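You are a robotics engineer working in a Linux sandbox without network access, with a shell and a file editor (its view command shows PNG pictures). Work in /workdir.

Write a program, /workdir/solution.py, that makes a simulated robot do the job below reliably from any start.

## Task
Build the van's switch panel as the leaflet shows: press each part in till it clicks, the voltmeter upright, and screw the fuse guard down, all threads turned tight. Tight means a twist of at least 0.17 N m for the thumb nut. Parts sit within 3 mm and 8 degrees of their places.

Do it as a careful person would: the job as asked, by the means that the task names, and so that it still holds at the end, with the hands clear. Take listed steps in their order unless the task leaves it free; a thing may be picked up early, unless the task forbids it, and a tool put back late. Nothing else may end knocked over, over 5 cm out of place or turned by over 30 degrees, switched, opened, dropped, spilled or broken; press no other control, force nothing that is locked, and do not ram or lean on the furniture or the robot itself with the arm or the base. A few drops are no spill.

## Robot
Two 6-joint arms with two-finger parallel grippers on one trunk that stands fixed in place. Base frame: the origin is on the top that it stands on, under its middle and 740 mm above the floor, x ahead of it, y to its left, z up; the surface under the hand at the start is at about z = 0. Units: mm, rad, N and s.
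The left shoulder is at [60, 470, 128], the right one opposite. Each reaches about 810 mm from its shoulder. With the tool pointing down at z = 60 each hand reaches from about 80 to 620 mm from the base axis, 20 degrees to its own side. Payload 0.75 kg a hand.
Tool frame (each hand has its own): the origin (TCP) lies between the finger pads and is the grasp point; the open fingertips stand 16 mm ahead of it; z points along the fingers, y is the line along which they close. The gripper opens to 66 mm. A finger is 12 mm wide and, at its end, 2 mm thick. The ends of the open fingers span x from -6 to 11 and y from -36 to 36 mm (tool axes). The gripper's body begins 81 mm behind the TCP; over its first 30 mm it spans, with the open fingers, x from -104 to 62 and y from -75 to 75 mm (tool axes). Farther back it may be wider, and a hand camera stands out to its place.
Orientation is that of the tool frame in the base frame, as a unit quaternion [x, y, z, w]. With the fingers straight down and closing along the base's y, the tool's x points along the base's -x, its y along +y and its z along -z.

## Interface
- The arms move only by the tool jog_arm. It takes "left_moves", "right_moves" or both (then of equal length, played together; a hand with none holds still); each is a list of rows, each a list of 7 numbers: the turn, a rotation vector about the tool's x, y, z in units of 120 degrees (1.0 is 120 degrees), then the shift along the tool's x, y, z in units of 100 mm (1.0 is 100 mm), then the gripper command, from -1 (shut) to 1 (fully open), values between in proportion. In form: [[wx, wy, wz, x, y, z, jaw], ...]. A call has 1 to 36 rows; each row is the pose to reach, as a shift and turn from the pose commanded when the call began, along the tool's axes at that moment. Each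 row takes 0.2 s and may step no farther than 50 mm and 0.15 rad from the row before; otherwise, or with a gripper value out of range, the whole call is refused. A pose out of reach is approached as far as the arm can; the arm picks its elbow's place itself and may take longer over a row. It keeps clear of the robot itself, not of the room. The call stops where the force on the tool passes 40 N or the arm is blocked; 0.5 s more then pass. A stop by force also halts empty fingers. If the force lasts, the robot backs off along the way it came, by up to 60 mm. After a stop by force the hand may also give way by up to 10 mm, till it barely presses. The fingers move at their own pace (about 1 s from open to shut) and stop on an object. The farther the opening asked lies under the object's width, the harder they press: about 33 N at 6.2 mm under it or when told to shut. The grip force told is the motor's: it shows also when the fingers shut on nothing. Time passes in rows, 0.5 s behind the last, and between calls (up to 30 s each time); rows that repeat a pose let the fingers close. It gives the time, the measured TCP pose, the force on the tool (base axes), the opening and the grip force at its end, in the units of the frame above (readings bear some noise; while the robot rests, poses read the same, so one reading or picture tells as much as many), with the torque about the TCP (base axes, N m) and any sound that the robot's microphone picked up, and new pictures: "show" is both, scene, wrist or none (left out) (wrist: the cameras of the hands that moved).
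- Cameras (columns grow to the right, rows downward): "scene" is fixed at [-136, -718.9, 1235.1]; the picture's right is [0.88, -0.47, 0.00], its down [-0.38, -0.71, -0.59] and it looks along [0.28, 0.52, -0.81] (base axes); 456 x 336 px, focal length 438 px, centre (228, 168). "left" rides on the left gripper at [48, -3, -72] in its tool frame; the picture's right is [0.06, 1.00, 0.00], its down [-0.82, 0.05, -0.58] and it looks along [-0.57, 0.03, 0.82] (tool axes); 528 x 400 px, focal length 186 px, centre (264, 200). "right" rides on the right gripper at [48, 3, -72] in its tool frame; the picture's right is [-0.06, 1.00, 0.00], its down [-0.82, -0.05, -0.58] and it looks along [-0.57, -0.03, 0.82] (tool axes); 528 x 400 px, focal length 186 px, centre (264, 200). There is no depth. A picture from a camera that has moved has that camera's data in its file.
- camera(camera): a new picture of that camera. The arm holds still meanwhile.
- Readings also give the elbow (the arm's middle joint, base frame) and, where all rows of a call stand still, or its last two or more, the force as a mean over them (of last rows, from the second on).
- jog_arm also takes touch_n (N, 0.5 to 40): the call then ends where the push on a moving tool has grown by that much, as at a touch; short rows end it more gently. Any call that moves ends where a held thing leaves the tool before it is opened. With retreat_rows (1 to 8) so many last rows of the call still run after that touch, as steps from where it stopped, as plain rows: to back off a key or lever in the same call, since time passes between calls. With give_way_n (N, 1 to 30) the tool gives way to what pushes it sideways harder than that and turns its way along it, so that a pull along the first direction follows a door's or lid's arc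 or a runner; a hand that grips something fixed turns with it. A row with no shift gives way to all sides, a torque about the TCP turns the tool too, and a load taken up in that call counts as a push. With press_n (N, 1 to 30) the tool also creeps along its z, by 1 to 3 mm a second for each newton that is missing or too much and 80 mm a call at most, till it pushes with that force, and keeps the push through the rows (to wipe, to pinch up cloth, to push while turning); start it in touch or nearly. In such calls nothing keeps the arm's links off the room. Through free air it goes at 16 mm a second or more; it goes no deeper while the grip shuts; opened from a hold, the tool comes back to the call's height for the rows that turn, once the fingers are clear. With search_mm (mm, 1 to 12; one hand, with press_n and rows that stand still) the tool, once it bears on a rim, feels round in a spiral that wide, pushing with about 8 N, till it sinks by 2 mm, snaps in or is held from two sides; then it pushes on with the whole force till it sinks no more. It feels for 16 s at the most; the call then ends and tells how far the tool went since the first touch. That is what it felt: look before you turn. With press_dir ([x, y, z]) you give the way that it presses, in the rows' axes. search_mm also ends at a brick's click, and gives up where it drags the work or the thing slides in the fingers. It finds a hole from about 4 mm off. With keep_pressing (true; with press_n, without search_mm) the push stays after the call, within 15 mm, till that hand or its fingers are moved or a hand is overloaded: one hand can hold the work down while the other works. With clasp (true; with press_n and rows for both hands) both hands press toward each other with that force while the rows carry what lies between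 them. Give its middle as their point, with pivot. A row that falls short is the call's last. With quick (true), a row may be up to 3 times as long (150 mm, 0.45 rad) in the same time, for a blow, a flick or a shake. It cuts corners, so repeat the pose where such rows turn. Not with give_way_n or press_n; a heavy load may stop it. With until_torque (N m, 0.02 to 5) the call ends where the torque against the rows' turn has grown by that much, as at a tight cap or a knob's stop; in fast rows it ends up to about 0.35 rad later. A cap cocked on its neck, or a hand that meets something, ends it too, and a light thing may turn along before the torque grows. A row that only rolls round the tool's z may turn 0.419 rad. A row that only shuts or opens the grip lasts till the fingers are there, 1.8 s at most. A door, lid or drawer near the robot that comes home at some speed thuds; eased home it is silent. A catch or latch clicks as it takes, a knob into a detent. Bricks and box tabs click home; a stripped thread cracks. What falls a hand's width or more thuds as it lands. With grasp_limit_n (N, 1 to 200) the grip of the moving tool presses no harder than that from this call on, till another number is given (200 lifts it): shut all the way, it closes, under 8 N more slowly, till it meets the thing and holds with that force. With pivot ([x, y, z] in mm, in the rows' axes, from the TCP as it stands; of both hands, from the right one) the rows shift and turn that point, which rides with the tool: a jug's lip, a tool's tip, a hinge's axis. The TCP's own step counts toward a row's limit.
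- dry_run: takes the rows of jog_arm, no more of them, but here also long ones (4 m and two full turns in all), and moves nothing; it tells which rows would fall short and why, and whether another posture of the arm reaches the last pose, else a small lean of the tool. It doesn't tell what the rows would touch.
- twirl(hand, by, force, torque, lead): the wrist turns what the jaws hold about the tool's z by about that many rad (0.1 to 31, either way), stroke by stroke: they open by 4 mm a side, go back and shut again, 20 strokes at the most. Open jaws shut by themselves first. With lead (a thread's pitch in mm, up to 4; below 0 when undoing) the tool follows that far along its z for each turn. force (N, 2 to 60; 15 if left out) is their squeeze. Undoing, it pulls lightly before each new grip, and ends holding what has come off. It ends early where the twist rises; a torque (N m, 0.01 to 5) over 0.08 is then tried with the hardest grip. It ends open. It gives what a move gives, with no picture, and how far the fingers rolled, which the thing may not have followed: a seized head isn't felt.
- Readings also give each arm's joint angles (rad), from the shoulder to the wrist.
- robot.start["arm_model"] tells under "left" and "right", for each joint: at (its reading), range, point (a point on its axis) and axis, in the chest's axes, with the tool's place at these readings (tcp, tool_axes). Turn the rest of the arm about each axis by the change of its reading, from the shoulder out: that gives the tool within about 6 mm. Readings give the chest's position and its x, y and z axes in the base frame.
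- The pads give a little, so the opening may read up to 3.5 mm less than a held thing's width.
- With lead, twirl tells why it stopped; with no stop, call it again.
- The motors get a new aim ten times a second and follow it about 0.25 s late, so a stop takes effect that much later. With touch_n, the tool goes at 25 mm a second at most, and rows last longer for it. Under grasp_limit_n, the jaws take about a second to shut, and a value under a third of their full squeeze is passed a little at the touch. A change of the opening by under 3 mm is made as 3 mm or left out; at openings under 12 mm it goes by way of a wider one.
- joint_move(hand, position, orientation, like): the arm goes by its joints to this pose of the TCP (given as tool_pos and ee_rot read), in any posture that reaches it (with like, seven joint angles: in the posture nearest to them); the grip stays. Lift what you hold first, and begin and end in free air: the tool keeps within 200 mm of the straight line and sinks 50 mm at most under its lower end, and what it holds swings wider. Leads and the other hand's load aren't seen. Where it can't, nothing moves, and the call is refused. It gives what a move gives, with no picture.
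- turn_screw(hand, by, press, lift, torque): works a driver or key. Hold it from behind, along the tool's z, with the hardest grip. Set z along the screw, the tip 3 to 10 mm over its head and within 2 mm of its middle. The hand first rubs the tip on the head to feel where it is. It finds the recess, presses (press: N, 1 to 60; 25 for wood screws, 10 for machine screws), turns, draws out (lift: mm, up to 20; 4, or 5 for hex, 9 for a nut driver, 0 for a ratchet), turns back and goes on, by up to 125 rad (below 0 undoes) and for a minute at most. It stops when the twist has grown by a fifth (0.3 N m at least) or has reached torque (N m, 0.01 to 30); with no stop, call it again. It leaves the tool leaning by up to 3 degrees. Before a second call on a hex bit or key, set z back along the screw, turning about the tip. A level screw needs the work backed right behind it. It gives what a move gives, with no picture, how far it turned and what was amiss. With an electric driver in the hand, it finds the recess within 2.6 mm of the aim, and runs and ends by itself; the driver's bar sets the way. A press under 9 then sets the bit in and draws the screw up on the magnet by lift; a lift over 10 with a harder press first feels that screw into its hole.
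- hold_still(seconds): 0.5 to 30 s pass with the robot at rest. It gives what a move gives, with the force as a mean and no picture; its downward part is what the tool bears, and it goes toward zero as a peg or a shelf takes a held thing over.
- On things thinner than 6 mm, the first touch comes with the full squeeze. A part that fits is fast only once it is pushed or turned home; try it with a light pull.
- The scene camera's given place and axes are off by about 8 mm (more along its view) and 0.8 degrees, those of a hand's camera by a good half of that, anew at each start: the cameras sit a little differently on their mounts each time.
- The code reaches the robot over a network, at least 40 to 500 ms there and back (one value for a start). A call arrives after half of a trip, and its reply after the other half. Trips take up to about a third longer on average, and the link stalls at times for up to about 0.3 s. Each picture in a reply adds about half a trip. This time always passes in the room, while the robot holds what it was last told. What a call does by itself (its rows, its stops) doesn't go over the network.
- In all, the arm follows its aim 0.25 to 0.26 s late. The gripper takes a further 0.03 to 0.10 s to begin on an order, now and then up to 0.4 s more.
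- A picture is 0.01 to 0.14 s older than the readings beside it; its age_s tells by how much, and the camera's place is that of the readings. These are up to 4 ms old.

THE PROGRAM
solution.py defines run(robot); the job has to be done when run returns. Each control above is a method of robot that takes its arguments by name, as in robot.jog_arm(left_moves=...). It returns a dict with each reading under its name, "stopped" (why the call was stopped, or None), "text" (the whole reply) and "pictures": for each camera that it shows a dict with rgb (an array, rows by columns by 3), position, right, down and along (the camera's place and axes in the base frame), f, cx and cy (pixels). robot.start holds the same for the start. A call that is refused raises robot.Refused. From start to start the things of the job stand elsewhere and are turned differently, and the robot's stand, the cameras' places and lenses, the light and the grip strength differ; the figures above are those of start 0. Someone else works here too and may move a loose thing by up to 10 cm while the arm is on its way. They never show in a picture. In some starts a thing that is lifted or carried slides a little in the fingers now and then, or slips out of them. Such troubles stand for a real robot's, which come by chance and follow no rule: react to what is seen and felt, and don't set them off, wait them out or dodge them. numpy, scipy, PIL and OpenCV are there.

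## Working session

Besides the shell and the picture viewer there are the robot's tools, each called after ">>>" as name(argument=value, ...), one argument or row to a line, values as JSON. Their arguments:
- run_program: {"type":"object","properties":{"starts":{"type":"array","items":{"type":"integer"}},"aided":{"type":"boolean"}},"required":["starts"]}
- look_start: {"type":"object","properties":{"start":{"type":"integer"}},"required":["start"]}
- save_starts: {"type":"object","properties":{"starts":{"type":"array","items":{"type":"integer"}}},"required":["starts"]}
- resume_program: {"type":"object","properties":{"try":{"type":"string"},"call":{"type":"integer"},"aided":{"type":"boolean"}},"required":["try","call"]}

Start 0 reads:
t: 0.0
left_tool_pos: [337.2, 102.4, 234.2]
left_ee_rot: [0.004, 1.0, 0.01, -0.008]
left_ft_force: [1.1, 0.1, -0.3]
left_moment: [0.02, -0.01, 0.01]
left_opening: 65.9
left_grip_force: 0.1
left_joint angles: [0.923, 0.391, 0.0, 1.007, 0.002, 1.766, 0.916]
left_elbow: [161.9, 334.9, 382.9]
right_tool_pos: [323.6, -264.7, 236.9]
right_ee_rot: [-0.002, 1.0, -0.005, -0.009]
right_ft_force: [-0.1, 0.6, -0.3]
right_moment: [-0.03, 0.01, -0.04]
right_opening: 65.9
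right_grip_force: 0.0
right_joint angles: [0.66, -0.072, 0.0, 1.625, 0.003, 1.607, 0.654]
right_elbow: [90.1, -447.0, 432.2]
chest position: [-0.1, -0.0, 128.1]
chest axes: [[1.0, -0.0002, 0.0], [0.0002, 1.0, 0.0], [0.0, 0.0, 1.0]]
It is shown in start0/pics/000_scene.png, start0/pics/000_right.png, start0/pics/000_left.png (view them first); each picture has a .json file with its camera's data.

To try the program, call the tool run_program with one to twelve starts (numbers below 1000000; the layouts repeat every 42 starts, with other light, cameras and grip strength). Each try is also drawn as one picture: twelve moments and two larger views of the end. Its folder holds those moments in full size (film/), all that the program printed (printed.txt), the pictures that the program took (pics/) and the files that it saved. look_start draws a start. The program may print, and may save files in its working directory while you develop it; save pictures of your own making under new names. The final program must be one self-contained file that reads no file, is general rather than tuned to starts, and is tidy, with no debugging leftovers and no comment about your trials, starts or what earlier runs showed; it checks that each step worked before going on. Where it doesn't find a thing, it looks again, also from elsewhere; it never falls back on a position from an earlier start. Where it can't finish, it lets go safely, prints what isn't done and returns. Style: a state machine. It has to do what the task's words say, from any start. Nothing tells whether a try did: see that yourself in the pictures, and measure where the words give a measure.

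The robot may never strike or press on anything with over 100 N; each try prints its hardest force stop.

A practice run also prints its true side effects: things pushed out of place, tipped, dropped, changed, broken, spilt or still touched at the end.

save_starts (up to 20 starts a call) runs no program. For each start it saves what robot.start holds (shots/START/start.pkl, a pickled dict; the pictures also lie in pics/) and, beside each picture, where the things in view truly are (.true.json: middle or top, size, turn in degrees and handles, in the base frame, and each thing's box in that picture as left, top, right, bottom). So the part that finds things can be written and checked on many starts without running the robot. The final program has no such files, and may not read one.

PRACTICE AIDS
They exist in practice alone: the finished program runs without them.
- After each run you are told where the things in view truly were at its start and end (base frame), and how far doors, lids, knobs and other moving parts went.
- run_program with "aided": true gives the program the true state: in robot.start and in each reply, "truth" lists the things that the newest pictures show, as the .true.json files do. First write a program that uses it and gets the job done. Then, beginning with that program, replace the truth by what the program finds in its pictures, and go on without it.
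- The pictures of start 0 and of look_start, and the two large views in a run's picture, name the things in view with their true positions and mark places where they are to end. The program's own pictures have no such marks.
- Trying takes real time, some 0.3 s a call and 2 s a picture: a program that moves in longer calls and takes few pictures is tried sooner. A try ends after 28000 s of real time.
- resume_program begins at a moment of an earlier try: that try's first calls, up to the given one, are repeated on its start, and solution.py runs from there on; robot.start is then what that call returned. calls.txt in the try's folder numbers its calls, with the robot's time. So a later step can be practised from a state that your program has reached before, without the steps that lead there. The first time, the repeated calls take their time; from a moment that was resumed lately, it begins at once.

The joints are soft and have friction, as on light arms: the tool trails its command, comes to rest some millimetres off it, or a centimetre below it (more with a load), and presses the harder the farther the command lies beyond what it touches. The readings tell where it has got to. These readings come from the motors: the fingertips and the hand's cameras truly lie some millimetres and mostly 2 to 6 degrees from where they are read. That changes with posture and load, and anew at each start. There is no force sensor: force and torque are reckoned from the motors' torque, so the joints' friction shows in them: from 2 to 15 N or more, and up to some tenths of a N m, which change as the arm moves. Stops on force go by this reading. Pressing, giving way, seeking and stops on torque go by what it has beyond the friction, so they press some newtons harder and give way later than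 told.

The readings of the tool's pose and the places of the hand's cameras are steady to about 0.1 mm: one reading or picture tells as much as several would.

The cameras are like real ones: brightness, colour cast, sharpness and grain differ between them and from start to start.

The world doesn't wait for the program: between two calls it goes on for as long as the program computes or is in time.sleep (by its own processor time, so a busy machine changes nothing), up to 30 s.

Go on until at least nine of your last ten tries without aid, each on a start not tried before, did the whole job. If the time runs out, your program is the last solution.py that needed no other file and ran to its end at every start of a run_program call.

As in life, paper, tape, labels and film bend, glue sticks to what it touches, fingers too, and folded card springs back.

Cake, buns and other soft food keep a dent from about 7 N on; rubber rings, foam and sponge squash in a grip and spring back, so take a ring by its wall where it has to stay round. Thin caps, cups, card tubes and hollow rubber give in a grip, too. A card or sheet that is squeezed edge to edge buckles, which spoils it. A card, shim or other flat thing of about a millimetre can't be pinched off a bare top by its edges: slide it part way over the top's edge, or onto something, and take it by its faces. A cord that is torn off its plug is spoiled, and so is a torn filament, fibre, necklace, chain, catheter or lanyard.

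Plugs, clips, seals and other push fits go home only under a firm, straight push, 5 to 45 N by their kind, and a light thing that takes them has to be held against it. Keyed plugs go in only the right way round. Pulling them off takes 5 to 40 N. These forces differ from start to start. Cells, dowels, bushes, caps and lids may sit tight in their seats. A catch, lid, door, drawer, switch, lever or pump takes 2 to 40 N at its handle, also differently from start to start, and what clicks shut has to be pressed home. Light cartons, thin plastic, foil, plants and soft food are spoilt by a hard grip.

```bash
cd /workdir; ls -laR . | head -50; cat start0/pics/*.json; nproc; free -g
```

```text
.:
total 16
drwxr-xr-x  4 agent agent 4096 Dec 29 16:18 .
drwxr-xr-x 22 root  root  4096 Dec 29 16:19 ..
drwxr-xr-x  2 agent agent 4096 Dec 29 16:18 pics
drwxr-xr-x  3 agent agent 4096 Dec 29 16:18 start0

./pics:
total 8
drwxr-xr-x 2 agent agent 4096 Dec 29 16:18 .
drwxr-xr-x 4 agent agent 4096 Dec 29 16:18 ..

./start0:
total 12
drwxr-xr-x 3 agent agent 4096 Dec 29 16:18 .
drwxr-xr-x 4 agent agent 4096 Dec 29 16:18 ..
drwxr-xr-x 2 agent agent 4096 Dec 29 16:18 pics

./start0/pics:
total 904
drwxr-xr-x 2 agent agent   4096 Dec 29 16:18 .
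drwxr-xr-x 3 agent agent   4096 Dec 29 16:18 ..
-rw-r--r-- 1 agent agent    194 Jan  1  1970 000_left.json
-rw-r--r-- 1 agent agent 345795 Jan  1  1970 000_left.png
-rw-r--r-- 1 agent agent    198 Jan  1  1970 000_right.json
-rw-r--r-- 1 agent agent 281552 Jan  1  1970 000_right.png
-rw-r--r-- 1 agent agent    197 Jan  1  1970 000_scene.json
-rw-r--r-- 1 agent agent 274318 Jan  1  1970 000_scene.png
{"position": [290.0, 97.3, 307.3], "right": [-0.0533, 0.9984, 0.0188], "down": [0.8259, 0.0335, 0.5628], "along": [0.5612, 0.0456, -0.8264], "f": 186.3, "cx": 264.0, "cy": 200.0, "age_s": 0.037}{"position": [276.4, -260.6, 309.3], "right": [0.0553, 0.9984, -0.0118], "down": [0.8268, -0.0392, 0.5612], "along": [0.5597, -0.0408, -0.8277], "f": 186.3, "cx": 264.0, "cy": 200.0, "age_s": 0.021}{"position": [-136.0, -718.9, 1235.1], "right": [0.8806, -0.4738, 0.0], "down": [-0.3826, -0.7111, -0.5899], "along": [0.2795, 0.5195, -0.8074], "f": 438.1, "cx": 228.0, "cy": 168.0, "age_s": 0.04}2
               total        used        free      shared  buff/cache   available
Mem:               3           0           3           0           0           3
Swap:              0           0           0
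```

View /workdir/start0/pics/000_scene.png

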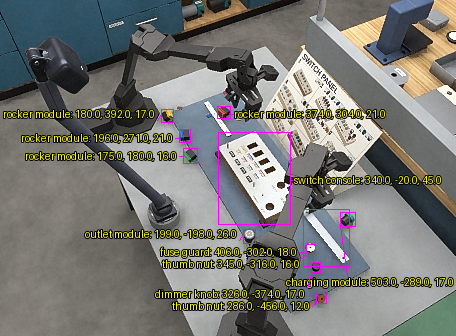

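View /workdir/start0/pics/000_right.png

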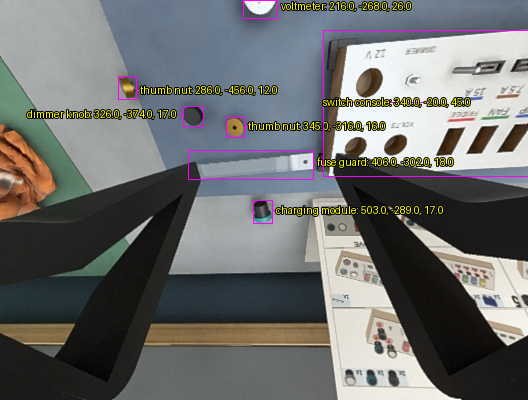

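View /workdir/start0/pics/000_left.png

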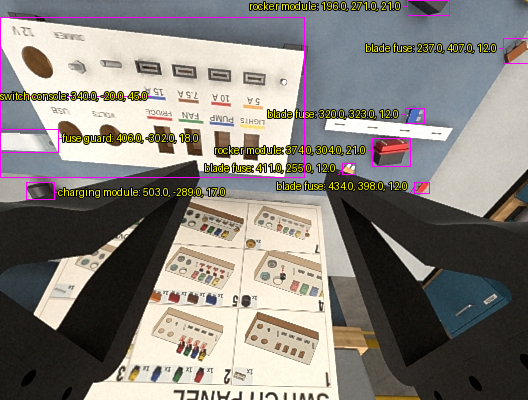

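>>> save_starts(
  starts=[0,1,2,3,4,5,6,7,8,9,10,11,12,13,14,15,16,17,18,19],
)

```text
shots/0: start.pkl, pics/000_scene.true.json, pics/000_right.true.json, pics/000_left.true.json
shots/1: start.pkl, pics/000_scene.true.json, pics/000_right.true.json, pics/000_left.true.json
shots/2: start.pkl, pics/000_scene.true.json, pics/000_right.true.json, pics/000_left.true.json
shots/3: start.pkl, pics/000_scene.true.json, pics/000_right.true.json, pics/000_left.true.json
shots/4: start.pkl, pics/000_scene.true.json, pics/000_right.true.json, pics/000_left.true.json
shots/5: start.pkl, pics/000_scene.true.json, pics/000_right.true.json, pics/000_left.true.json
shots/6: start.pkl, pics/000_scene.true.json, pics/000_right.true.json, pics/000_left.true.json
shots/7: start.pkl, pics/000_scene.true.json, pics/000_right.true.json, pics/000_left.true.json
shots/8: start.pkl, pics/000_scene.true.json, pics/000_right.true.json, pics/000_left.true.json
shots/9: start.pkl, pics/000_scene.true.json, pics/000_right.true.json, pics/000_left.true.json
shots/10: start.pkl, pics/000_scene.true.json, pics/000_right.true.json, pics/000_left.true.json
shots/11: start.pkl, pics/000_scene.true.json, pics/000_right.true.json, pics/000_left.true.json
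shots/12: start.pkl, pics/000_scene.true.json, pics/000_right.true.json, pics/000_left.true.json
shots/13: start.pkl, pics/000_scene.true.json, pics/000_right.true.json, pics/000_left.true.json
shots/14: start.pkl, pics/000_scene.true.json, pics/000_right.true.json, pics/000_left.true.json
shots/15: start.pkl, pics/000_scene.true.json, pics/000_right.true.json, pics/000_left.true.json
shots/16: start.pkl, pics/000_scene.true.json, pics/000_right.true.json, pics/000_left.true.json
shots/17: start.pkl, pics/000_scene.true.json, pics/000_right.true.json, pics/000_left.true.json
shots/18: start.pkl, pics/000_scene.true.json, pics/000_right.true.json, pics/000_left.true.json
shots/19: start.pkl, pics/000_scene.true.json, pics/000_right.true.json, pics/000_left.true.json
```

>>> look_start(
  start=1,
)

```text
t: 0.0
left_tool_pos: [333.5, 116.7, 234.7]
left_ee_rot: [0.002, 1.0, 0.009, -0.007]
left_ft_force: [-0.5, 0.5, -1.2]
left_moment: [0.02, -0.01, 0.02]
left_opening: 66.0
left_grip_force: 0.1
left_joint angles: [0.911, 0.333, 0.0, 1.096, 0.002, 1.737, 0.908]
left_elbow: [155.0, 347.8, 392.1]
right_tool_pos: [318.5, -150.4, 235.6]
right_ee_rot: [-0.003, 1.0, -0.008, -0.007]
right_ft_force: [0.5, -0.9, -0.4]
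right_moment: [-0.04, -0.01, -0.05]
right_opening: 66.0
right_grip_force: 0.0
right_joint angles: [0.89, 0.195, 0.0, 1.293, 0.002, 1.676, 0.881]
right_elbow: [132.9, -379.0, 411.0]
chest position: [0.1, -0.0, 127.9]
chest axes: [[1.0, -0.0002, 0.0], [0.0002, 1.0, 0.0], [0.0, 0.0, 1.0]]
pictures: runs/002_start1/pics/000_scene.png, runs/002_start1/pics/000_right.png, runs/002_start1/pics/000_left.png
```

```bash
cd /workdir; ls shots/0 shots/0/pics; cat shots/0/pics/000_scene.true.json; echo; python3 -c "
import pickle
d=pickle.load(open('shots/0/start.pkl','rb'))
for k,v in d.items():
    if k=='pictures':
        for c,p in v.items(): print(c,{a:(b if a!='rgb' else b.shape) for a,b in p.items()})
    else: print(k,v)
"; python3 -c "import cv2,scipy,numpy,PIL,sys;print(sys.version,cv2.__version__,scipy.__version__,numpy.__version__,PIL.__version__)"; pip list 2>/dev/null
```

```text
shots/0:
pics
start.pkl

shots/0/pics:
000_left.json
000_left.png
000_left.true.json
000_right.json
000_right.png
000_right.true.json
000_scene.json
000_scene.png
000_scene.true.json
{"time_s": 0.0, "things": [{"name": "fuse guard", "centre": [406.0, -302.0, 18.0], "size": [205.0, 26.0, 18.0], "yaw": 93.0, "tilt": 0, "foot_top_z": [9.0, 27.0], "box": [303, 209, 349, 266]}, {"name": "rocker module", "centre": [180.0, 392.0, 17.0], "size": [24.0, 44.0, 34.0], "yaw": 173.0, "tilt": 59, "foot_top_z": [-2.0, 36.0], "box": [161, 109, 173, 122]}, {"name": "rocker module", "centre": [196.0, 271.0, 21.0], "size": [24.0, 44.0, 34.0], "yaw": -17.0, "tilt": 84, "foot_top_z": [7.0, 34.0], "box": [179, 129, 190, 142]}, {"name": "rocker module", "centre": [175.0, 180.0, 16.0], "size": [24.0, 44.0, 34.0], "yaw": -172.0, "tilt": 108, "foot_top_z": [-1.0, 33.0], "box": [183, 148, 197, 163]}, {"name": "rocker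 module", "centre": [374.0, 304.0, 21.0], "size": [24.0, 44.0, 34.0], "yaw": 13.0, "tilt": 84, "foot_top_z": [7.0, 34.0], "box": [217, 106, 230, 118]}, {"name": "blade fuse", "centre": [411.0, 255.0, 12.0], "size": [19.0, 5.0, 19.0], "yaw": 69.0, "tilt": 90, "foot_top_z": [9.0, 14.0]}, {"name": "blade fuse", "centre": [434.0, 398.0, 12.0], "size": [19.0, 5.0, 19.0], "yaw": 173.0, "tilt": 90, "foot_top_z": [9.0, 14.0]}, {"name": "blade fuse", "centre": [237.0, 407.0, 12.0], "size": [19.0, 5.0, 19.0], "yaw": 142.0, "tilt": 90, "foot_top_z": [9.0, 14.0]}, {"name": "blade fuse", "centre": [320.0, 323.0, 12.0], "size": [19.0, 5.0, 19.0], "yaw": 8.0, "tilt": 90, "foot_top_z": [9.0, 14.0]}, {"name": "voltmeter", "centre": [216.0, -268.0, 26.0], "size": [36.0, 36.0, 34.0], "yaw": -161.0, "tilt": 0, "foot_top_z": [9.0, 43.0]}, {"name": "charging module", "centre": [503.0, -289.0, 17.0], "size": [36.0, 36.0, 34.0], "yaw": -89.0, "tilt": 80, "foot_top_z": [-11.0, 44.0], "box": [340, 212, 355, 226]}, {"name": "outlet module", "centre": [199.0, -198.0, 26.0], "size": [36.0, 36.0, 34.0], "yaw": 79.0, "tilt": 0, "foot_top_z": [9.0, 43.0], "box": [243, 229, 255, 243]}, {"name": "dimmer knob", "centre": [326.0, -374.0, 17.0], "size": [24.0, 24.0, 16.0], "yaw": -8.0, "tilt": 0, "foot_top_z": [9.0, 25.0], "box": [311, 262, 320, 272]}, {"name": "thumb nut", "centre": [345.0, -316.0, 16.0], "size": [25.0, 25.0, 13.0], "yaw": 87.0, "tilt": 0, "foot_top_z": [9.0, 22.0], "box": [306, 244, 315, 253]}, {"name": "thumb nut", "centre": [286.0, -456.0, 12.0], "size": [25.0, 25.0, 13.0], "yaw": -33.0, "tilt": 50, "foot_top_z": [-6.0, 29.0], "box": [316, 293, 326, 303]}, {"name": "switch console", "centre": [340.0, -20.0, 45.0], "size": [320.0, 150.0, 71.0], "yaw": -90.0, "tilt": 0, "foot_top_z": [9.0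, 80.0], "box": [218, 132, 290, 224]}]}
stopped None
text t: 0.0
left_tool_pos: [337.2, 102.4, 234.2]
left_ee_rot: [0.004, 1.0, 0.01, -0.008]
left_ft_force: [1.1, 0.1, -0.3]
left_moment: [0.02, -0.01, 0.01]
left_opening: 65.9
left_grip_force: 0.1
left_joint angles: [0.923, 0.391, 0.0, 1.007, 0.002, 1.766, 0.916]
left_elbow: [161.9, 334.9, 382.9]
right_tool_pos: [323.6, -264.7, 236.9]
right_ee_rot: [-0.002, 1.0, -0.005, -0.009]
right_ft_force: [-0.1, 0.6, -0.3]
right_moment: [-0.03, 0.01, -0.04]
right_opening: 65.9
right_grip_force: 0.0
right_joint angles: [0.66, -0.072, 0.0, 1.625, 0.003, 1.607, 0.654]
right_elbow: [90.1, -447.0, 432.2]
chest position: [-0.1, -0.0, 128.1]
chest axes: [[1.0, -0.0002, 0.0], [0.0002, 1.0, 0.0], [0.0, 0.0, 1.0]]
t 0.0
left_tool_pos [337.2, 102.4, 234.2]
left_ee_rot [0.004, 1.0, 0.01, -0.008]
left_ft_force [1.1, 0.1, -0.3]
left_moment [0.02, -0.01, 0.01]
left_opening 65.9
left_grip_force 0.1
left_joint angles [0.923, 0.391, 0.0, 1.007, 0.002, 1.766, 0.916]
left_elbow [161.9, 334.9, 382.9]
right_tool_pos [323.6, -264.7, 236.9]
right_ee_rot [-0.002, 1.0, -0.005, -0.009]
right_ft_force [-0.1, 0.6, -0.3]
right_moment [-0.03, 0.01, -0.04]
right_opening 65.9
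right_grip_force 0.0
right_joint angles [0.66, -0.072, 0.0, 1.625, 0.003, 1.607, 0.654]
right_elbow [90.1, -447.0, 432.2]
chest position [-0.1, -0.0, 128.1]
chest axes [[1.0, -0.0002, 0.0], [0.0002, 1.0, 0.0], [0.0, 0.0, 1.0]]
scene {'position': array([-136. , -718.9, 1235.1]), 'right': array([ 0.8806, -0.4738,  0.    ]), 'down': array([-0.3826, -0.7111, -0.5899]), 'along': array([ 0.2795,  0.5195, -0.8074]), 'f': 438.1, 'cx': 228.0, 'cy': 168.0, 'age_s': 0.04, 'rgb': (336, 456, 3)}
right {'position': array([ 276.4, -260.6,  309.3]), 'right': array([ 0.0553,  0.9984, -0.0118]), 'down': array([ 0.8268, -0.0392,  0.5612]), 'along': array([ 0.5597, -0.0408, -0.8277]), 'f': 186.3, 'cx': 264.0, 'cy': 200.0, 'age_s': 0.021, 'rgb': (400, 528, 3)}
left {'position': array([290. ,  97.3, 307.3]), 'right': array([-0.0533,  0.9984,  0.0188]), 'down': array([0.8259, 0.0335, 0.5628]), 'along': array([ 0.5612,  0.0456, -0.8264]), 'f': 186.3, 'cx': 264.0, 'cy': 200.0, 'age_s': 0.037, 'rgb': (400, 528, 3)}
arm_model {'left': {'at': [0.92398, 0.3913, 0.0, 1.00775, 0.0014, 1.7668, 0.91717], 'range': [[-3.05433, 3.05433], [-1.81514, 1.22173], [0.0, 0.0], [0.03491, 3.10669], [-3.05433, 3.05433], [-1.8326, 2.19911], [-3.05433, 3.05433]], 'point': [[60.0, 470.0, -48.0], [60.0, 470.0, 0.0], [60.0, 470.0, 0.0], [162.1, 334.8, 254.6], [280.9, 177.5, 288.8], [340.3, 98.9, 305.9], [338.6, 100.8, 201.2]], 'axis': [[0.0, 0.0, -1.0], [0.798, 0.6027, 0.0], [0.0, 0.0, 0.0], [0.798, 0.6027, 0.0], [-0.5938, 0.7862, -0.1709], [0.7981, 0.6025, -0.0014], [0.0158, -0.0185, 0.9997]], 'slides': [False, False, False, False, False, False, False], 'tcp': [337.2, 102.6, 106.2], 'tool_axes': [[-0.9999, 0.0062, 0.0151], [0.0065, 0.9998, 0.0184], [-0.015, 0.0185, -0.9997]]}, 'right': {'at': [0.66026, -0.07103, 0.0, 1.62508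, 0.00262, 1.6078, 0.65502], 'range': [[-3.05433, 3.05433], [-1.81514, 1.22173], [0.0, 0.0], [0.03491, 3.10669], [-3.05433, 3.05433], [-1.8326, 2.19911], [-3.05433, 3.05433]], 'point': [[60.0, -470.0, -48.0], [60.0, -470.0, 0.0], [60.0, -470.0, 0.0], [90.1, -446.6, 303.5], [248.0, -324.0, 306.9], [327.0, -262.7, 308.5], [325.2, -263.8, 203.8]], 'axis': [[0.0, 0.0, 1.0], [-0.6133, 0.7898, 0.0], [0.0, 0.0, 0.0], [-0.6133, 0.7898, 0.0], [0.7897, 0.6132, 0.0168], [-0.6134, 0.7898, 0.0026], [-0.0176, -0.0103, -0.9998]], 'slides': [False, False, False, False, False, False, False], 'tcp': [323.6, -264.7, 108.8], 'tool_axes': [[-0.9998, -0.0044, 0.0168], [-0.0046, 0.9999, -0.0102], [-0.0168, -0.0103, -0.9998]]}}
3.13.15 (main, Aug  5 2026, 12:25:43) [GCC 15.3.0] 4.12.0 1.16.1 2.3.5 12.3.0
```

View /workdir/runs/002_start1/pics/000_scene.png

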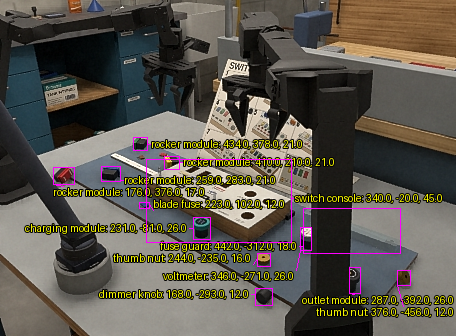

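```bash
cd /workdir; mkdir -p view; python3 -c "
import json,glob
for s in range(20):
    th={}
    for c in ['scene','left','right']:
        d=json.load(open(f'shots/{s}/pics/000_{c}.true.json'))
        for t in d['things']:
            th[(t['name'],tuple(t['centre']))]=t
    print('start',s, json.load(open(f'shots/{s}/pics/000_scene.json'))['position'])
    if s<7:
      for k,t in sorted(th.items()): print('   ',t['name'],t['centre'],t['yaw'],t['tilt'],t['foot_top_z'], [ (a,b) for a,b in t.items() if a not in ('name','centre','yaw','tilt','foot_top_z','box','size')])
    else:
      for k,t in sorted(th.items()):
        if 'console' in t['name']: print('   ',t['name'],t['centre'],t['yaw'],t['tilt'],t['foot_top_z'], len(th))
"
python3 -c "
import cv2
for c in ['scene','left','right']:
    im=cv2.imread(f'/workdir/shots/0/pics/000_{c}.png')
    cv2.imwrite(f'/workdir/view/{c}.png',cv2.resize(im,None,fx=3,fy=3,interpolation=cv2.INTER_CUBIC))
"
```

```text
start 0 [-136.0, -718.9, 1235.1]
    blade fuse [237.0, 407.0, 12.0] 142.0 90 [9.0, 14.0] []
    blade fuse [320.0, 323.0, 12.0] 8.0 90 [9.0, 14.0] []
    blade fuse [411.0, 255.0, 12.0] 69.0 90 [9.0, 14.0] []
    blade fuse [434.0, 398.0, 12.0] 173.0 90 [9.0, 14.0] []
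    charging module [503.0, -289.0, 17.0] -89.0 80 [-11.0, 44.0] []
    dimmer knob [326.0, -374.0, 17.0] -8.0 0 [9.0, 25.0] []
    fuse guard [406.0, -302.0, 18.0] 93.0 0 [9.0, 27.0] []
    outlet module [199.0, -198.0, 26.0] 79.0 0 [9.0, 43.0] []
    rocker module [175.0, 180.0, 16.0] -172.0 108 [-1.0, 33.0] []
    rocker module [180.0, 392.0, 17.0] 173.0 59 [-2.0, 36.0] []
    rocker module [196.0, 271.0, 21.0] -17.0 84 [7.0, 34.0] []
    rocker module [374.0, 304.0, 21.0] 13.0 84 [7.0, 34.0] []
    switch console [340.0, -20.0, 45.0] -90.0 0 [9.0, 80.0] []
    thumb nut [286.0, -456.0, 12.0] -33.0 50 [-6.0, 29.0] []
    thumb nut [345.0, -316.0, 16.0] 87.0 0 [9.0, 22.0] []
    voltmeter [216.0, -268.0, 26.0] -161.0 0 [9.0, 43.0] []
start 1 [-307.1, -633.6, 557.8]
    blade fuse [223.0, 102.0, 12.0] 82.0 90 [9.0, 14.0] []
    blade fuse [306.0, 172.0, 12.0] 28.0 90 [9.0, 14.0] []
    blade fuse [384.0, 315.0, 12.0] 68.0 90 [9.0, 14.0] []
    blade fuse [442.0, 280.0, 12.0] -68.0 90 [9.0, 14.0] []
    charging module [231.0, -81.0, 26.0] -173.0 0 [9.0, 43.0] []
    dimmer knob [168.0, -293.0, 12.0] -88.0 90 [-3.0, 26.0] []
    fuse guard [442.0, -312.0, 18.0] -86.0 0 [9.0, 27.0] []
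    outlet module [287.0, -392.0, 26.0] -21.0 0 [9.0, 43.0] []
    rocker module [176.0, 376.0, 17.0] 167.0 82 [-3.0, 37.0] []
    rocker module [259.0, 283.0, 21.0] -152.0 84 [7.0, 34.0] []
    rocker module [410.0, 210.0, 21.0] -28.0 84 [7.0, 34.0] []
    rocker module [434.0, 378.0, 21.0] -58.0 84 [7.0, 34.0] []
    switch console [340.0, -20.0, 45.0] -90.0 0 [9.0, 80.0] []
    thumb nut [244.0, -235.0, 16.0] 23.0 0 [9.0, 22.0] []
    thumb nut [376.0, -456.0, 12.0] -7.0 49 [-4.0, 27.0] []
    voltmeter [346.0, -271.0, 26.0] -28.0 0 [9.0, 43.0] []
start 2 [-154.1, 811.6, 1115.1]
    blade fuse [381.0, 278.0, 12.0] -102.0 90 [9.0, 14.0] []
    blade fuse [395.0, 378.0, 12.0] 118.0 90 [9.0, 14.0] []
    blade fuse [400.0, 207.0, 12.0] -24.0 90 [9.0, 14.0] []
    blade fuse [467.0, 233.0, 12.0] -54.0 90 [9.0, 14.0] []
    charging module [333.0, -322.0, 26.0] 10.0 0 [9.0, 43.0] []
    dimmer knob [238.0, -226.0, 17.0] 5.0 0 [9.0, 25.0] []
    fuse guard [405.0, -330.0, 18.0] -88.0 0 [9.0, 27.0] []
    outlet module [193.0, -298.0, 26.0] 95.0 0 [9.0, 43.0] []
    rocker module [195.0, 183.0, 20.0] -168.0 83 [6.0, 35.0] []
    rocker module [206.0, -40.0, 21.0] 111.0 84 [7.0, 34.0] []
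    rocker module [255.0, 424.0, 17.0] 101.0 60 [-2.0, 36.0] []
    rocker module [303.0, 280.0, 21.0] -175.0 84 [7.0, 34.0] []
    switch console [340.0, -20.0, 45.0] -90.0 0 [9.0, 80.0] []
    thumb nut [198.0, -115.0, 16.0] -90.0 0 [9.0, 22.0] []
    thumb nut [225.0, -166.0, 16.0] -131.0 0 [9.0, 22.0] []
    voltmeter [267.0, -303.0, 26.0] -16.0 0 [9.0, 43.0] []
start 3 [-177.7, 709.2, 699.9]
    blade fuse [181.0, 56.0, 7.0] -53.0 117 [0.0, 13.0] []
    blade fuse [185.0, 178.0, 7.0] -91.0 121 [0.0, 14.0] []
    blade fuse [388.0, 407.0, 12.0] 106.0 90 [9.0, 14.0] []
    blade fuse [411.0, 369.0, 12.0] 81.0 90 [9.0, 14.0] []
    charging module [220.0, -392.0, 26.0] -76.0 0 [9.0, 43.0] []
    dimmer knob [302.0, -442.0, 17.0] 65.0 0 [9.0, 25.0] []
    fuse guard [406.0, -409.0, 18.0] 72.0 0 [9.0, 27.0] []
    outlet module [379.0, -248.0, 26.0] 67.0 0 [9.0, 43.0] []
    rocker module [195.0, 246.0, 21.0] -67.0 84 [7.0, 34.0] []
    rocker module [298.0, 303.0, 21.0] 96.0 84 [7.0, 34.0] []
    rocker module [308.0, 378.0, 21.0] 44.0 84 [7.0, 34.0] []
    rocker module [409.0, 285.0, 21.0] 154.0 84 [7.0, 34.0] []
    switch console [340.0, -20.0, 45.0] -90.0 0 [9.0, 80.0] []
    thumb nut [223.0, -252.0, 16.0] 58.0 0 [9.0, 22.0] []
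    thumb nut [439.0, -267.0, 16.0] 3.0 0 [9.0, 22.0] []
    voltmeter [163.0, -171.0, 16.0] -85.0 81 [-11.0, 44.0] []
start 4 [-340.5, 1285.4, 1139.2]
    blade fuse [190.0, 466.0, 7.0] -179.0 117 [0.0, 13.0] []
    blade fuse [283.0, 475.0, 10.0] -179.0 180 [0.0, 19.0] []
    blade fuse [325.0, 445.0, 12.0] 10.0 90 [9.0, 14.0] []
    blade fuse [417.0, 415.0, 12.0] -164.0 90 [9.0, 14.0] []
    charging module [223.0, -394.0, 26.0] 42.0 0 [9.0, 43.0] []
    dimmer knob [191.0, -173.0, 17.0] 135.0 0 [9.0, 25.0] []
    fuse guard [405.0, -280.0, 18.0] -88.0 0 [9.0, 27.0] []
    outlet module [323.0, -212.0, 26.0] -151.0 0 [9.0, 43.0] []
    rocker module [200.0, 41.0, 21.0] 45.0 84 [7.0, 34.0] []
    rocker module [211.0, 272.0, 21.0] -50.0 84 [7.0, 34.0] []
    rocker module [257.0, 344.0, 21.0] -13.0 84 [7.0, 34.0] []
    rocker module [386.0, 335.0, 21.0] -3.0 84 [7.0, 34.0] []
    switch console [340.0, 30.0, 45.0] -90.0 0 [9.0, 80.0] []
    thumb nut [461.0, -269.0, 16.0] -161.0 0 [9.0, 22.0] []
    thumb nut [469.0, -320.0, 16.0] -131.0 0 [9.0, 22.0] []
    voltmeter [225.0, -314.0, 26.0] 69.0 0 [9.0, 43.0] []
start 5 [-491.0, -827.3, 900.4]
    blade fuse [240.0, 348.0, 12.0] 57.0 90 [9.0, 14.0] []
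    blade fuse [245.0, 69.0, 12.0] -42.0 90 [9.0, 14.0] []
    blade fuse [296.0, 185.0, 12.0] -64.0 90 [9.0, 14.0] []
    charging module [336.0, -419.0, 26.0] 77.0 0 [9.0, 43.0] []
    dimmer knob [313.0, -274.0, 17.0] -175.0 0 [9.0, 25.0] []
    fuse guard [405.0, -330.0, 18.0] -88.0 0 [9.0, 27.0] []
    outlet module [238.0, -284.0, 26.0] 39.0 0 [9.0, 43.0] []
    rocker module [177.0, 266.0, 17.0] 162.0 95 [-1.0, 36.0] []
    rocker module [198.0, 69.0, 21.0] -4.0 84 [7.0, 34.0] []
    rocker module [420.0, 217.0, 21.0] 18.0 84 [7.0, 34.0] []
    rocker module [440.0, 375.0, 21.0] 75.0 84 [7.0, 34.0] []
    switch console [340.0, -20.0, 45.0] -90.0 0 [9.0, 80.0] []
    switch kit board [330.0, -20.0, 11.0] -90.0 0 [0.0, 21.0] []
    thumb nut [195.0, -432.0, 16.0] 123.0 0 [9.0, 22.0] []
    thumb nut [464.0, -278.0, 16.0] -87.0 0 [9.0, 22.0] []
    voltmeter [489.0, -343.0, 16.0] -77.0 81 [-11.0, 44.0] []
start 6 [-318.5, -656.2, 680.5]
    blade fuse [206.0, 301.0, 12.0] 23.0 90 [9.0, 14.0] []
    blade fuse [206.0, 341.0, 12.0] -166.0 90 [9.0, 14.0] []
    blade fuse [211.0, 381.0, 12.0] -165.0 90 [9.0, 14.0] []
    blade fuse [272.0, 245.0, 12.0] -104.0 90 [9.0, 14.0] []
    charging module [224.0, -435.0, 26.0] -176.0 0 [9.0, 43.0] []
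    dimmer knob [200.0, -77.0, 17.0] -79.0 0 [9.0, 25.0] []
    fuse guard [296.0, -264.0, 18.0] -2.0 0 [9.0, 27.0] []
    outlet module [325.0, -483.0, 16.0] -144.0 81 [-7.0, 40.0] []
    rocker module [185.0, 229.0, 19.0] -171.0 106 [-2.0, 41.0] []
    rocker module [197.0, 124.0, 21.0] -11.0 84 [7.0, 34.0] []
    rocker module [414.0, 315.0, 21.0] -165.0 84 [7.0, 34.0] []
    rocker module [436.0, 382.0, 21.0] -113.0 84 [7.0, 34.0] []
    switch console [340.0, -20.0, 45.0] -90.0 0 [9.0, 80.0] []
    thumb nut [362.0, -376.0, 16.0] -34.0 0 [9.0, 22.0] []
    thumb nut [465.0, -382.0, 16.0] 117.0 0 [9.0, 22.0] []
    voltmeter [505.0, -298.0, 16.0] -98.0 81 [-11.0, 44.0] []
start 7 [-190.8, 677.8, 1246.3]
    switch console [340.0, -20.0, 45.0] -90.0 0 [9.0, 80.0] 16
start 8 [-32.5, -46.0, 1091.8]
    switch console [340.0, -20.0, 45.0] -90.0 0 [9.0, 80.0] 16
start 9 [-16.3, 717.4, 779.8]
    switch console [340.0, -20.0, 45.0] -90.0 0 [9.0, 80.0] 16
start 10 [-14.8, 468.0, 955.1]
    switch console [340.0, -70.0, 45.0] -90.0 0 [9.0, 80.0] 16
start 11 [-256.5, -72.9, 1407.7]
    switch console [340.0, -20.0, 45.0] -90.0 0 [9.0, 80.0] 15
start 12 [-222.9, -582.8, 760.0]
    switch console [340.0, -20.0, 45.0] -90.0 0 [9.0, 80.0] 16
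start 13 [-91.9, 556.6, 887.5]
    switch console [340.0, -20.0, 45.0] -90.0 0 [9.0, 80.0] 16
start 14 [-84.2, 465.3, 937.7]
    switch console [340.0, -20.0, 45.0] -90.0 0 [9.0, 80.0] 16
start 15 [-187.9, 527.8, 881.5]
start 16 [-158.9, -598.0, 851.8]
    switch console [340.0, -20.0, 45.0] -90.0 0 [9.0, 80.0] 16
start 17 [-430.8, 831.1, 921.8]
    switch console [340.0, 30.0, 45.0] -90.0 0 [9.0, 80.0] 16
start 18 [-135.0, 1196.9, 607.9]
    switch console [340.0, -20.0, 45.0] -90.0 0 [9.0, 80.0] 16
start 19 [-317.4, 596.8, 1200.0]
    switch console [340.0, -20.0, 45.0] -90.0 0 [9.0, 80.0] 16
```

View /workdir/view/left.png

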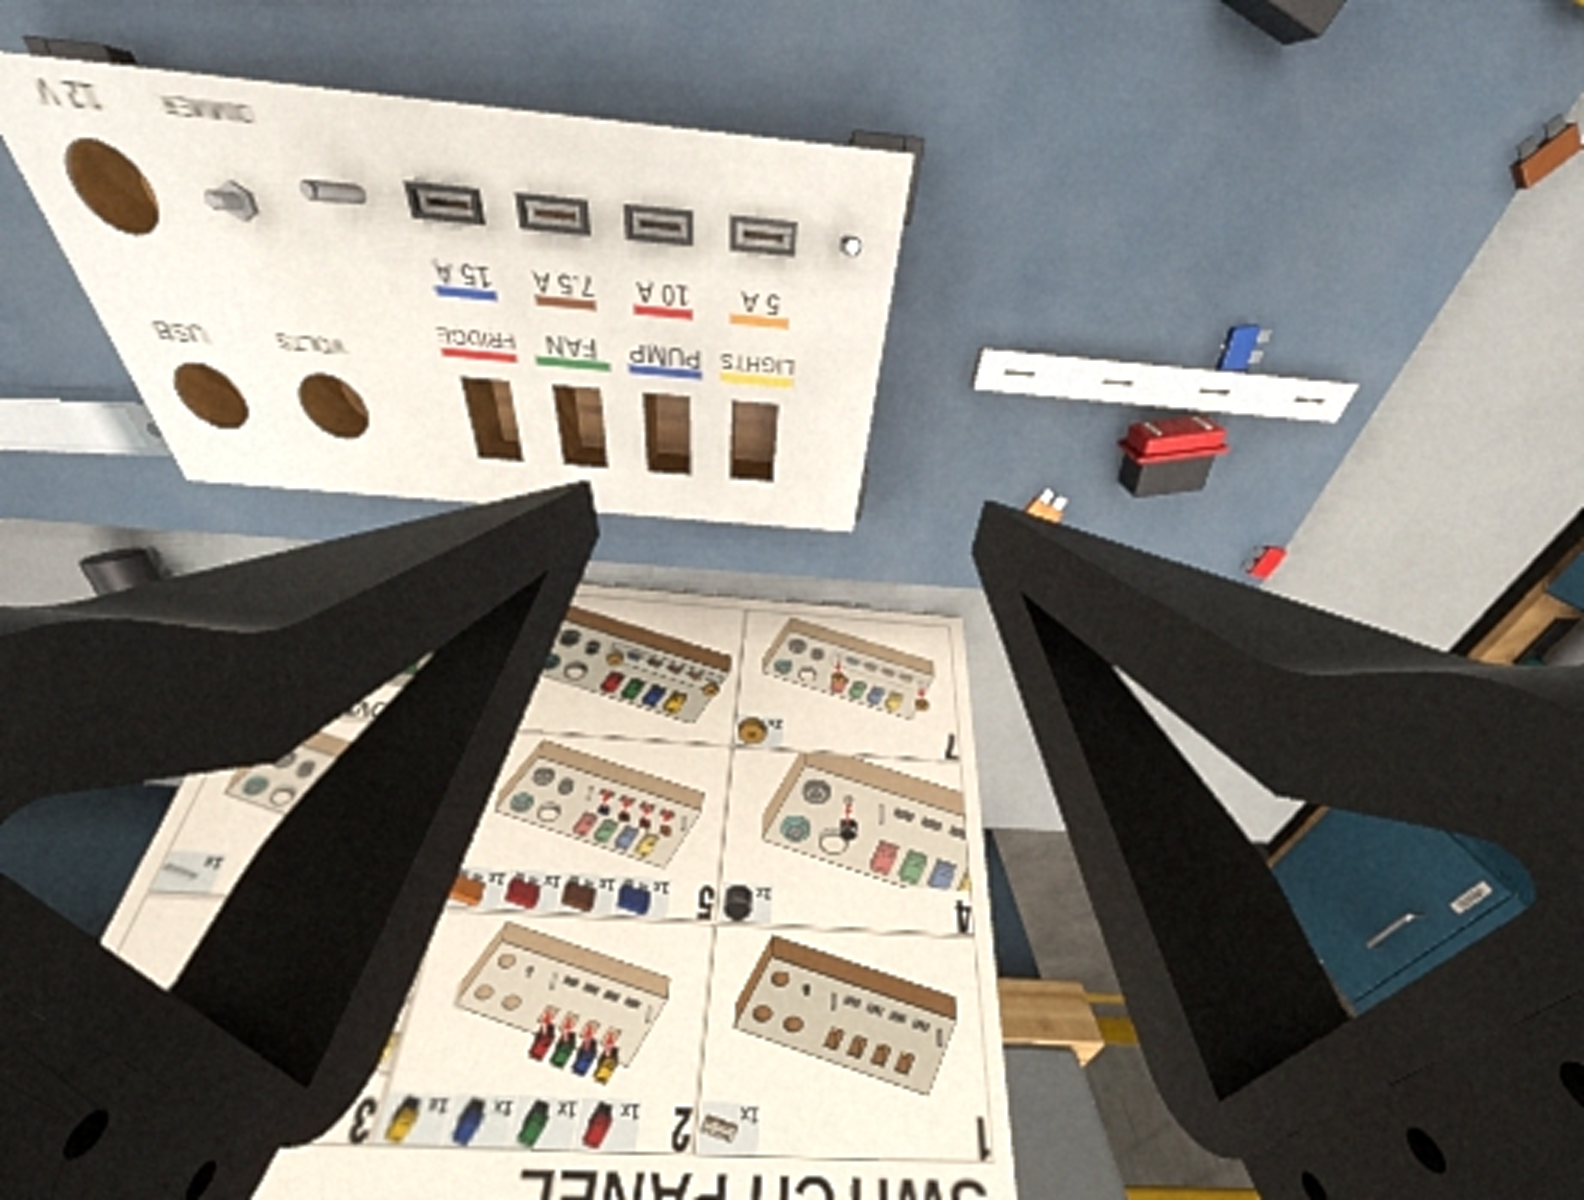

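View /workdir/view/scene.png

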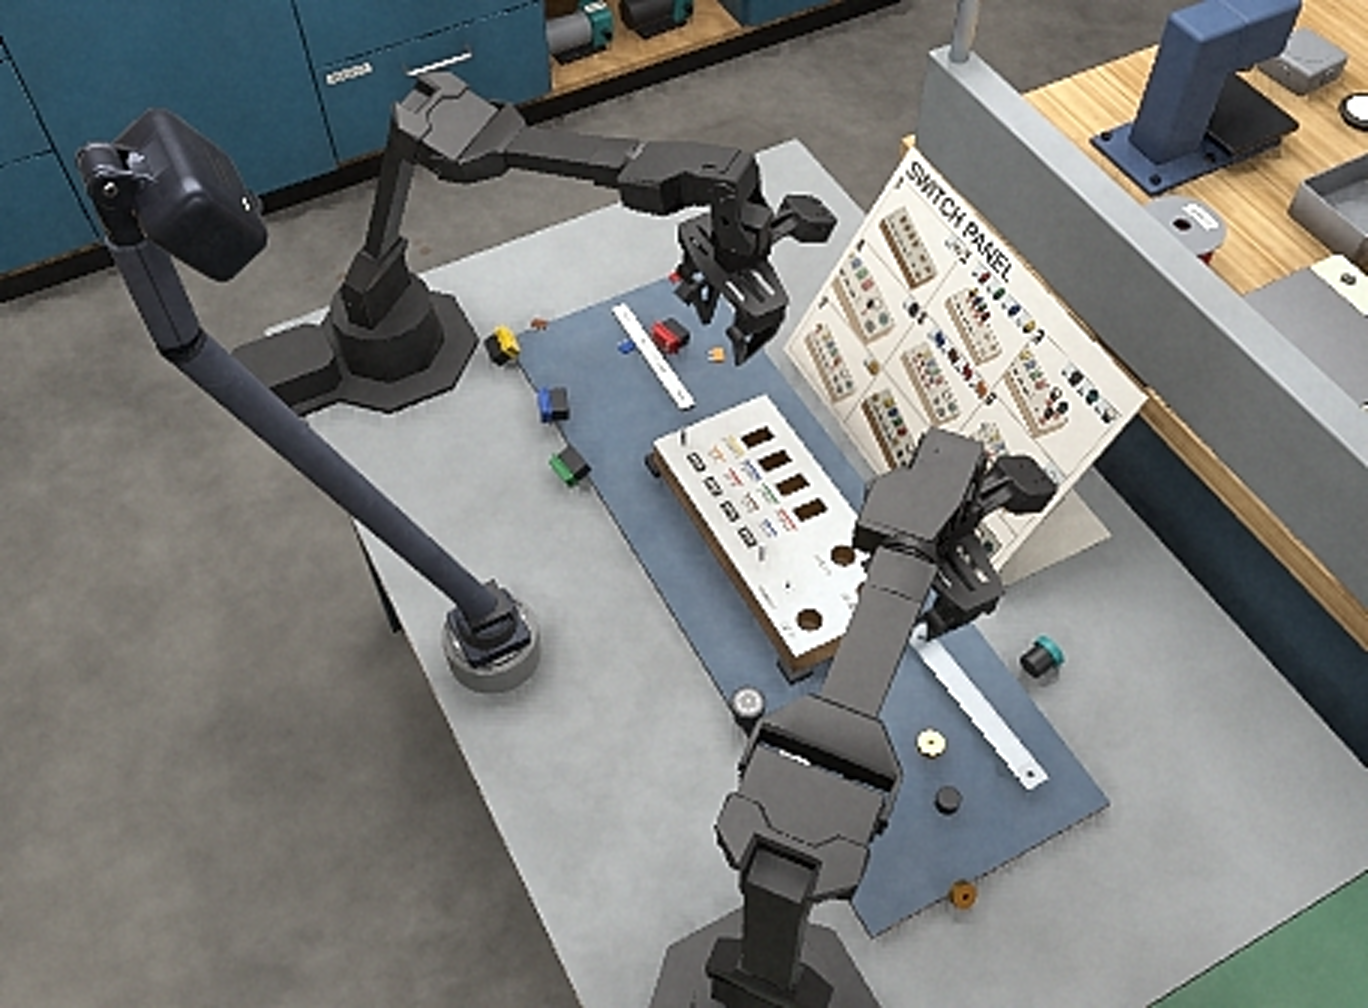

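>>> save_starts(
  starts=[20,21,22,23,24,25,26,27,28,29,30,31,32,33,34,35,36,37,38,39],
)

```text
shots/20: start.pkl, pics/000_scene.true.json, pics/000_right.true.json, pics/000_left.true.json
shots/21: start.pkl, pics/000_scene.true.json, pics/000_right.true.json, pics/000_left.true.json
shots/22: start.pkl, pics/000_scene.true.json, pics/000_right.true.json, pics/000_left.true.json
shots/23: start.pkl, pics/000_scene.true.json, pics/000_right.true.json, pics/000_left.true.json
shots/24: start.pkl, pics/000_scene.true.json, pics/000_right.true.json, pics/000_left.true.json
shots/25: start.pkl, pics/000_scene.true.json, pics/000_right.true.json, pics/000_left.true.json
shots/26: start.pkl, pics/000_scene.true.json, pics/000_right.true.json, pics/000_left.true.json
shots/27: start.pkl, pics/000_scene.true.json, pics/000_right.true.json, pics/000_left.true.json
shots/28: start.pkl, pics/000_scene.true.json, pics/000_right.true.json, pics/000_left.true.json
shots/29: start.pkl, pics/000_scene.true.json, pics/000_right.true.json, pics/000_left.true.json
shots/30: start.pkl, pics/000_scene.true.json, pics/000_right.true.json, pics/000_left.true.json
shots/31: start.pkl, pics/000_scene.true.json, pics/000_right.true.json, pics/000_left.true.json
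shots/32: start.pkl, pics/000_scene.true.json, pics/000_right.true.json, pics/000_left.true.json
shots/33: start.pkl, pics/000_scene.true.json, pics/000_right.true.json, pics/000_left.true.json
shots/34: start.pkl, pics/000_scene.true.json, pics/000_right.true.json, pics/000_left.true.json
shots/35: start.pkl, pics/000_scene.true.json, pics/000_right.true.json, pics/000_left.true.json
shots/36: start.pkl, pics/000_scene.true.json, pics/000_right.true.json, pics/000_left.true.json
shots/37: start.pkl, pics/000_scene.true.json, pics/000_right.true.json, pics/000_left.true.json
shots/38: start.pkl, pics/000_scene.true.json, pics/000_right.true.json, pics/000_left.true.json
shots/39: start.pkl, pics/000_scene.true.json, pics/000_right.true.json, pics/000_left.true.json
```

>>> save_starts(
  starts=[40,41,42,43,44,84],
)

```text
shots/40: start.pkl, pics/000_scene.true.json, pics/000_right.true.json, pics/000_left.true.json
shots/41: start.pkl, pics/000_scene.true.json, pics/000_right.true.json, pics/000_left.true.json
shots/42: start.pkl, pics/000_scene.true.json, pics/000_right.true.json, pics/000_left.true.json
shots/43: start.pkl, pics/000_scene.true.json, pics/000_right.true.json, pics/000_left.true.json
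shots/44: start.pkl, pics/000_scene.true.json, pics/000_right.true.json, pics/000_left.true.json
shots/84: start.pkl, pics/000_scene.true.json, pics/000_right.true.json, pics/000_left.true.json
```

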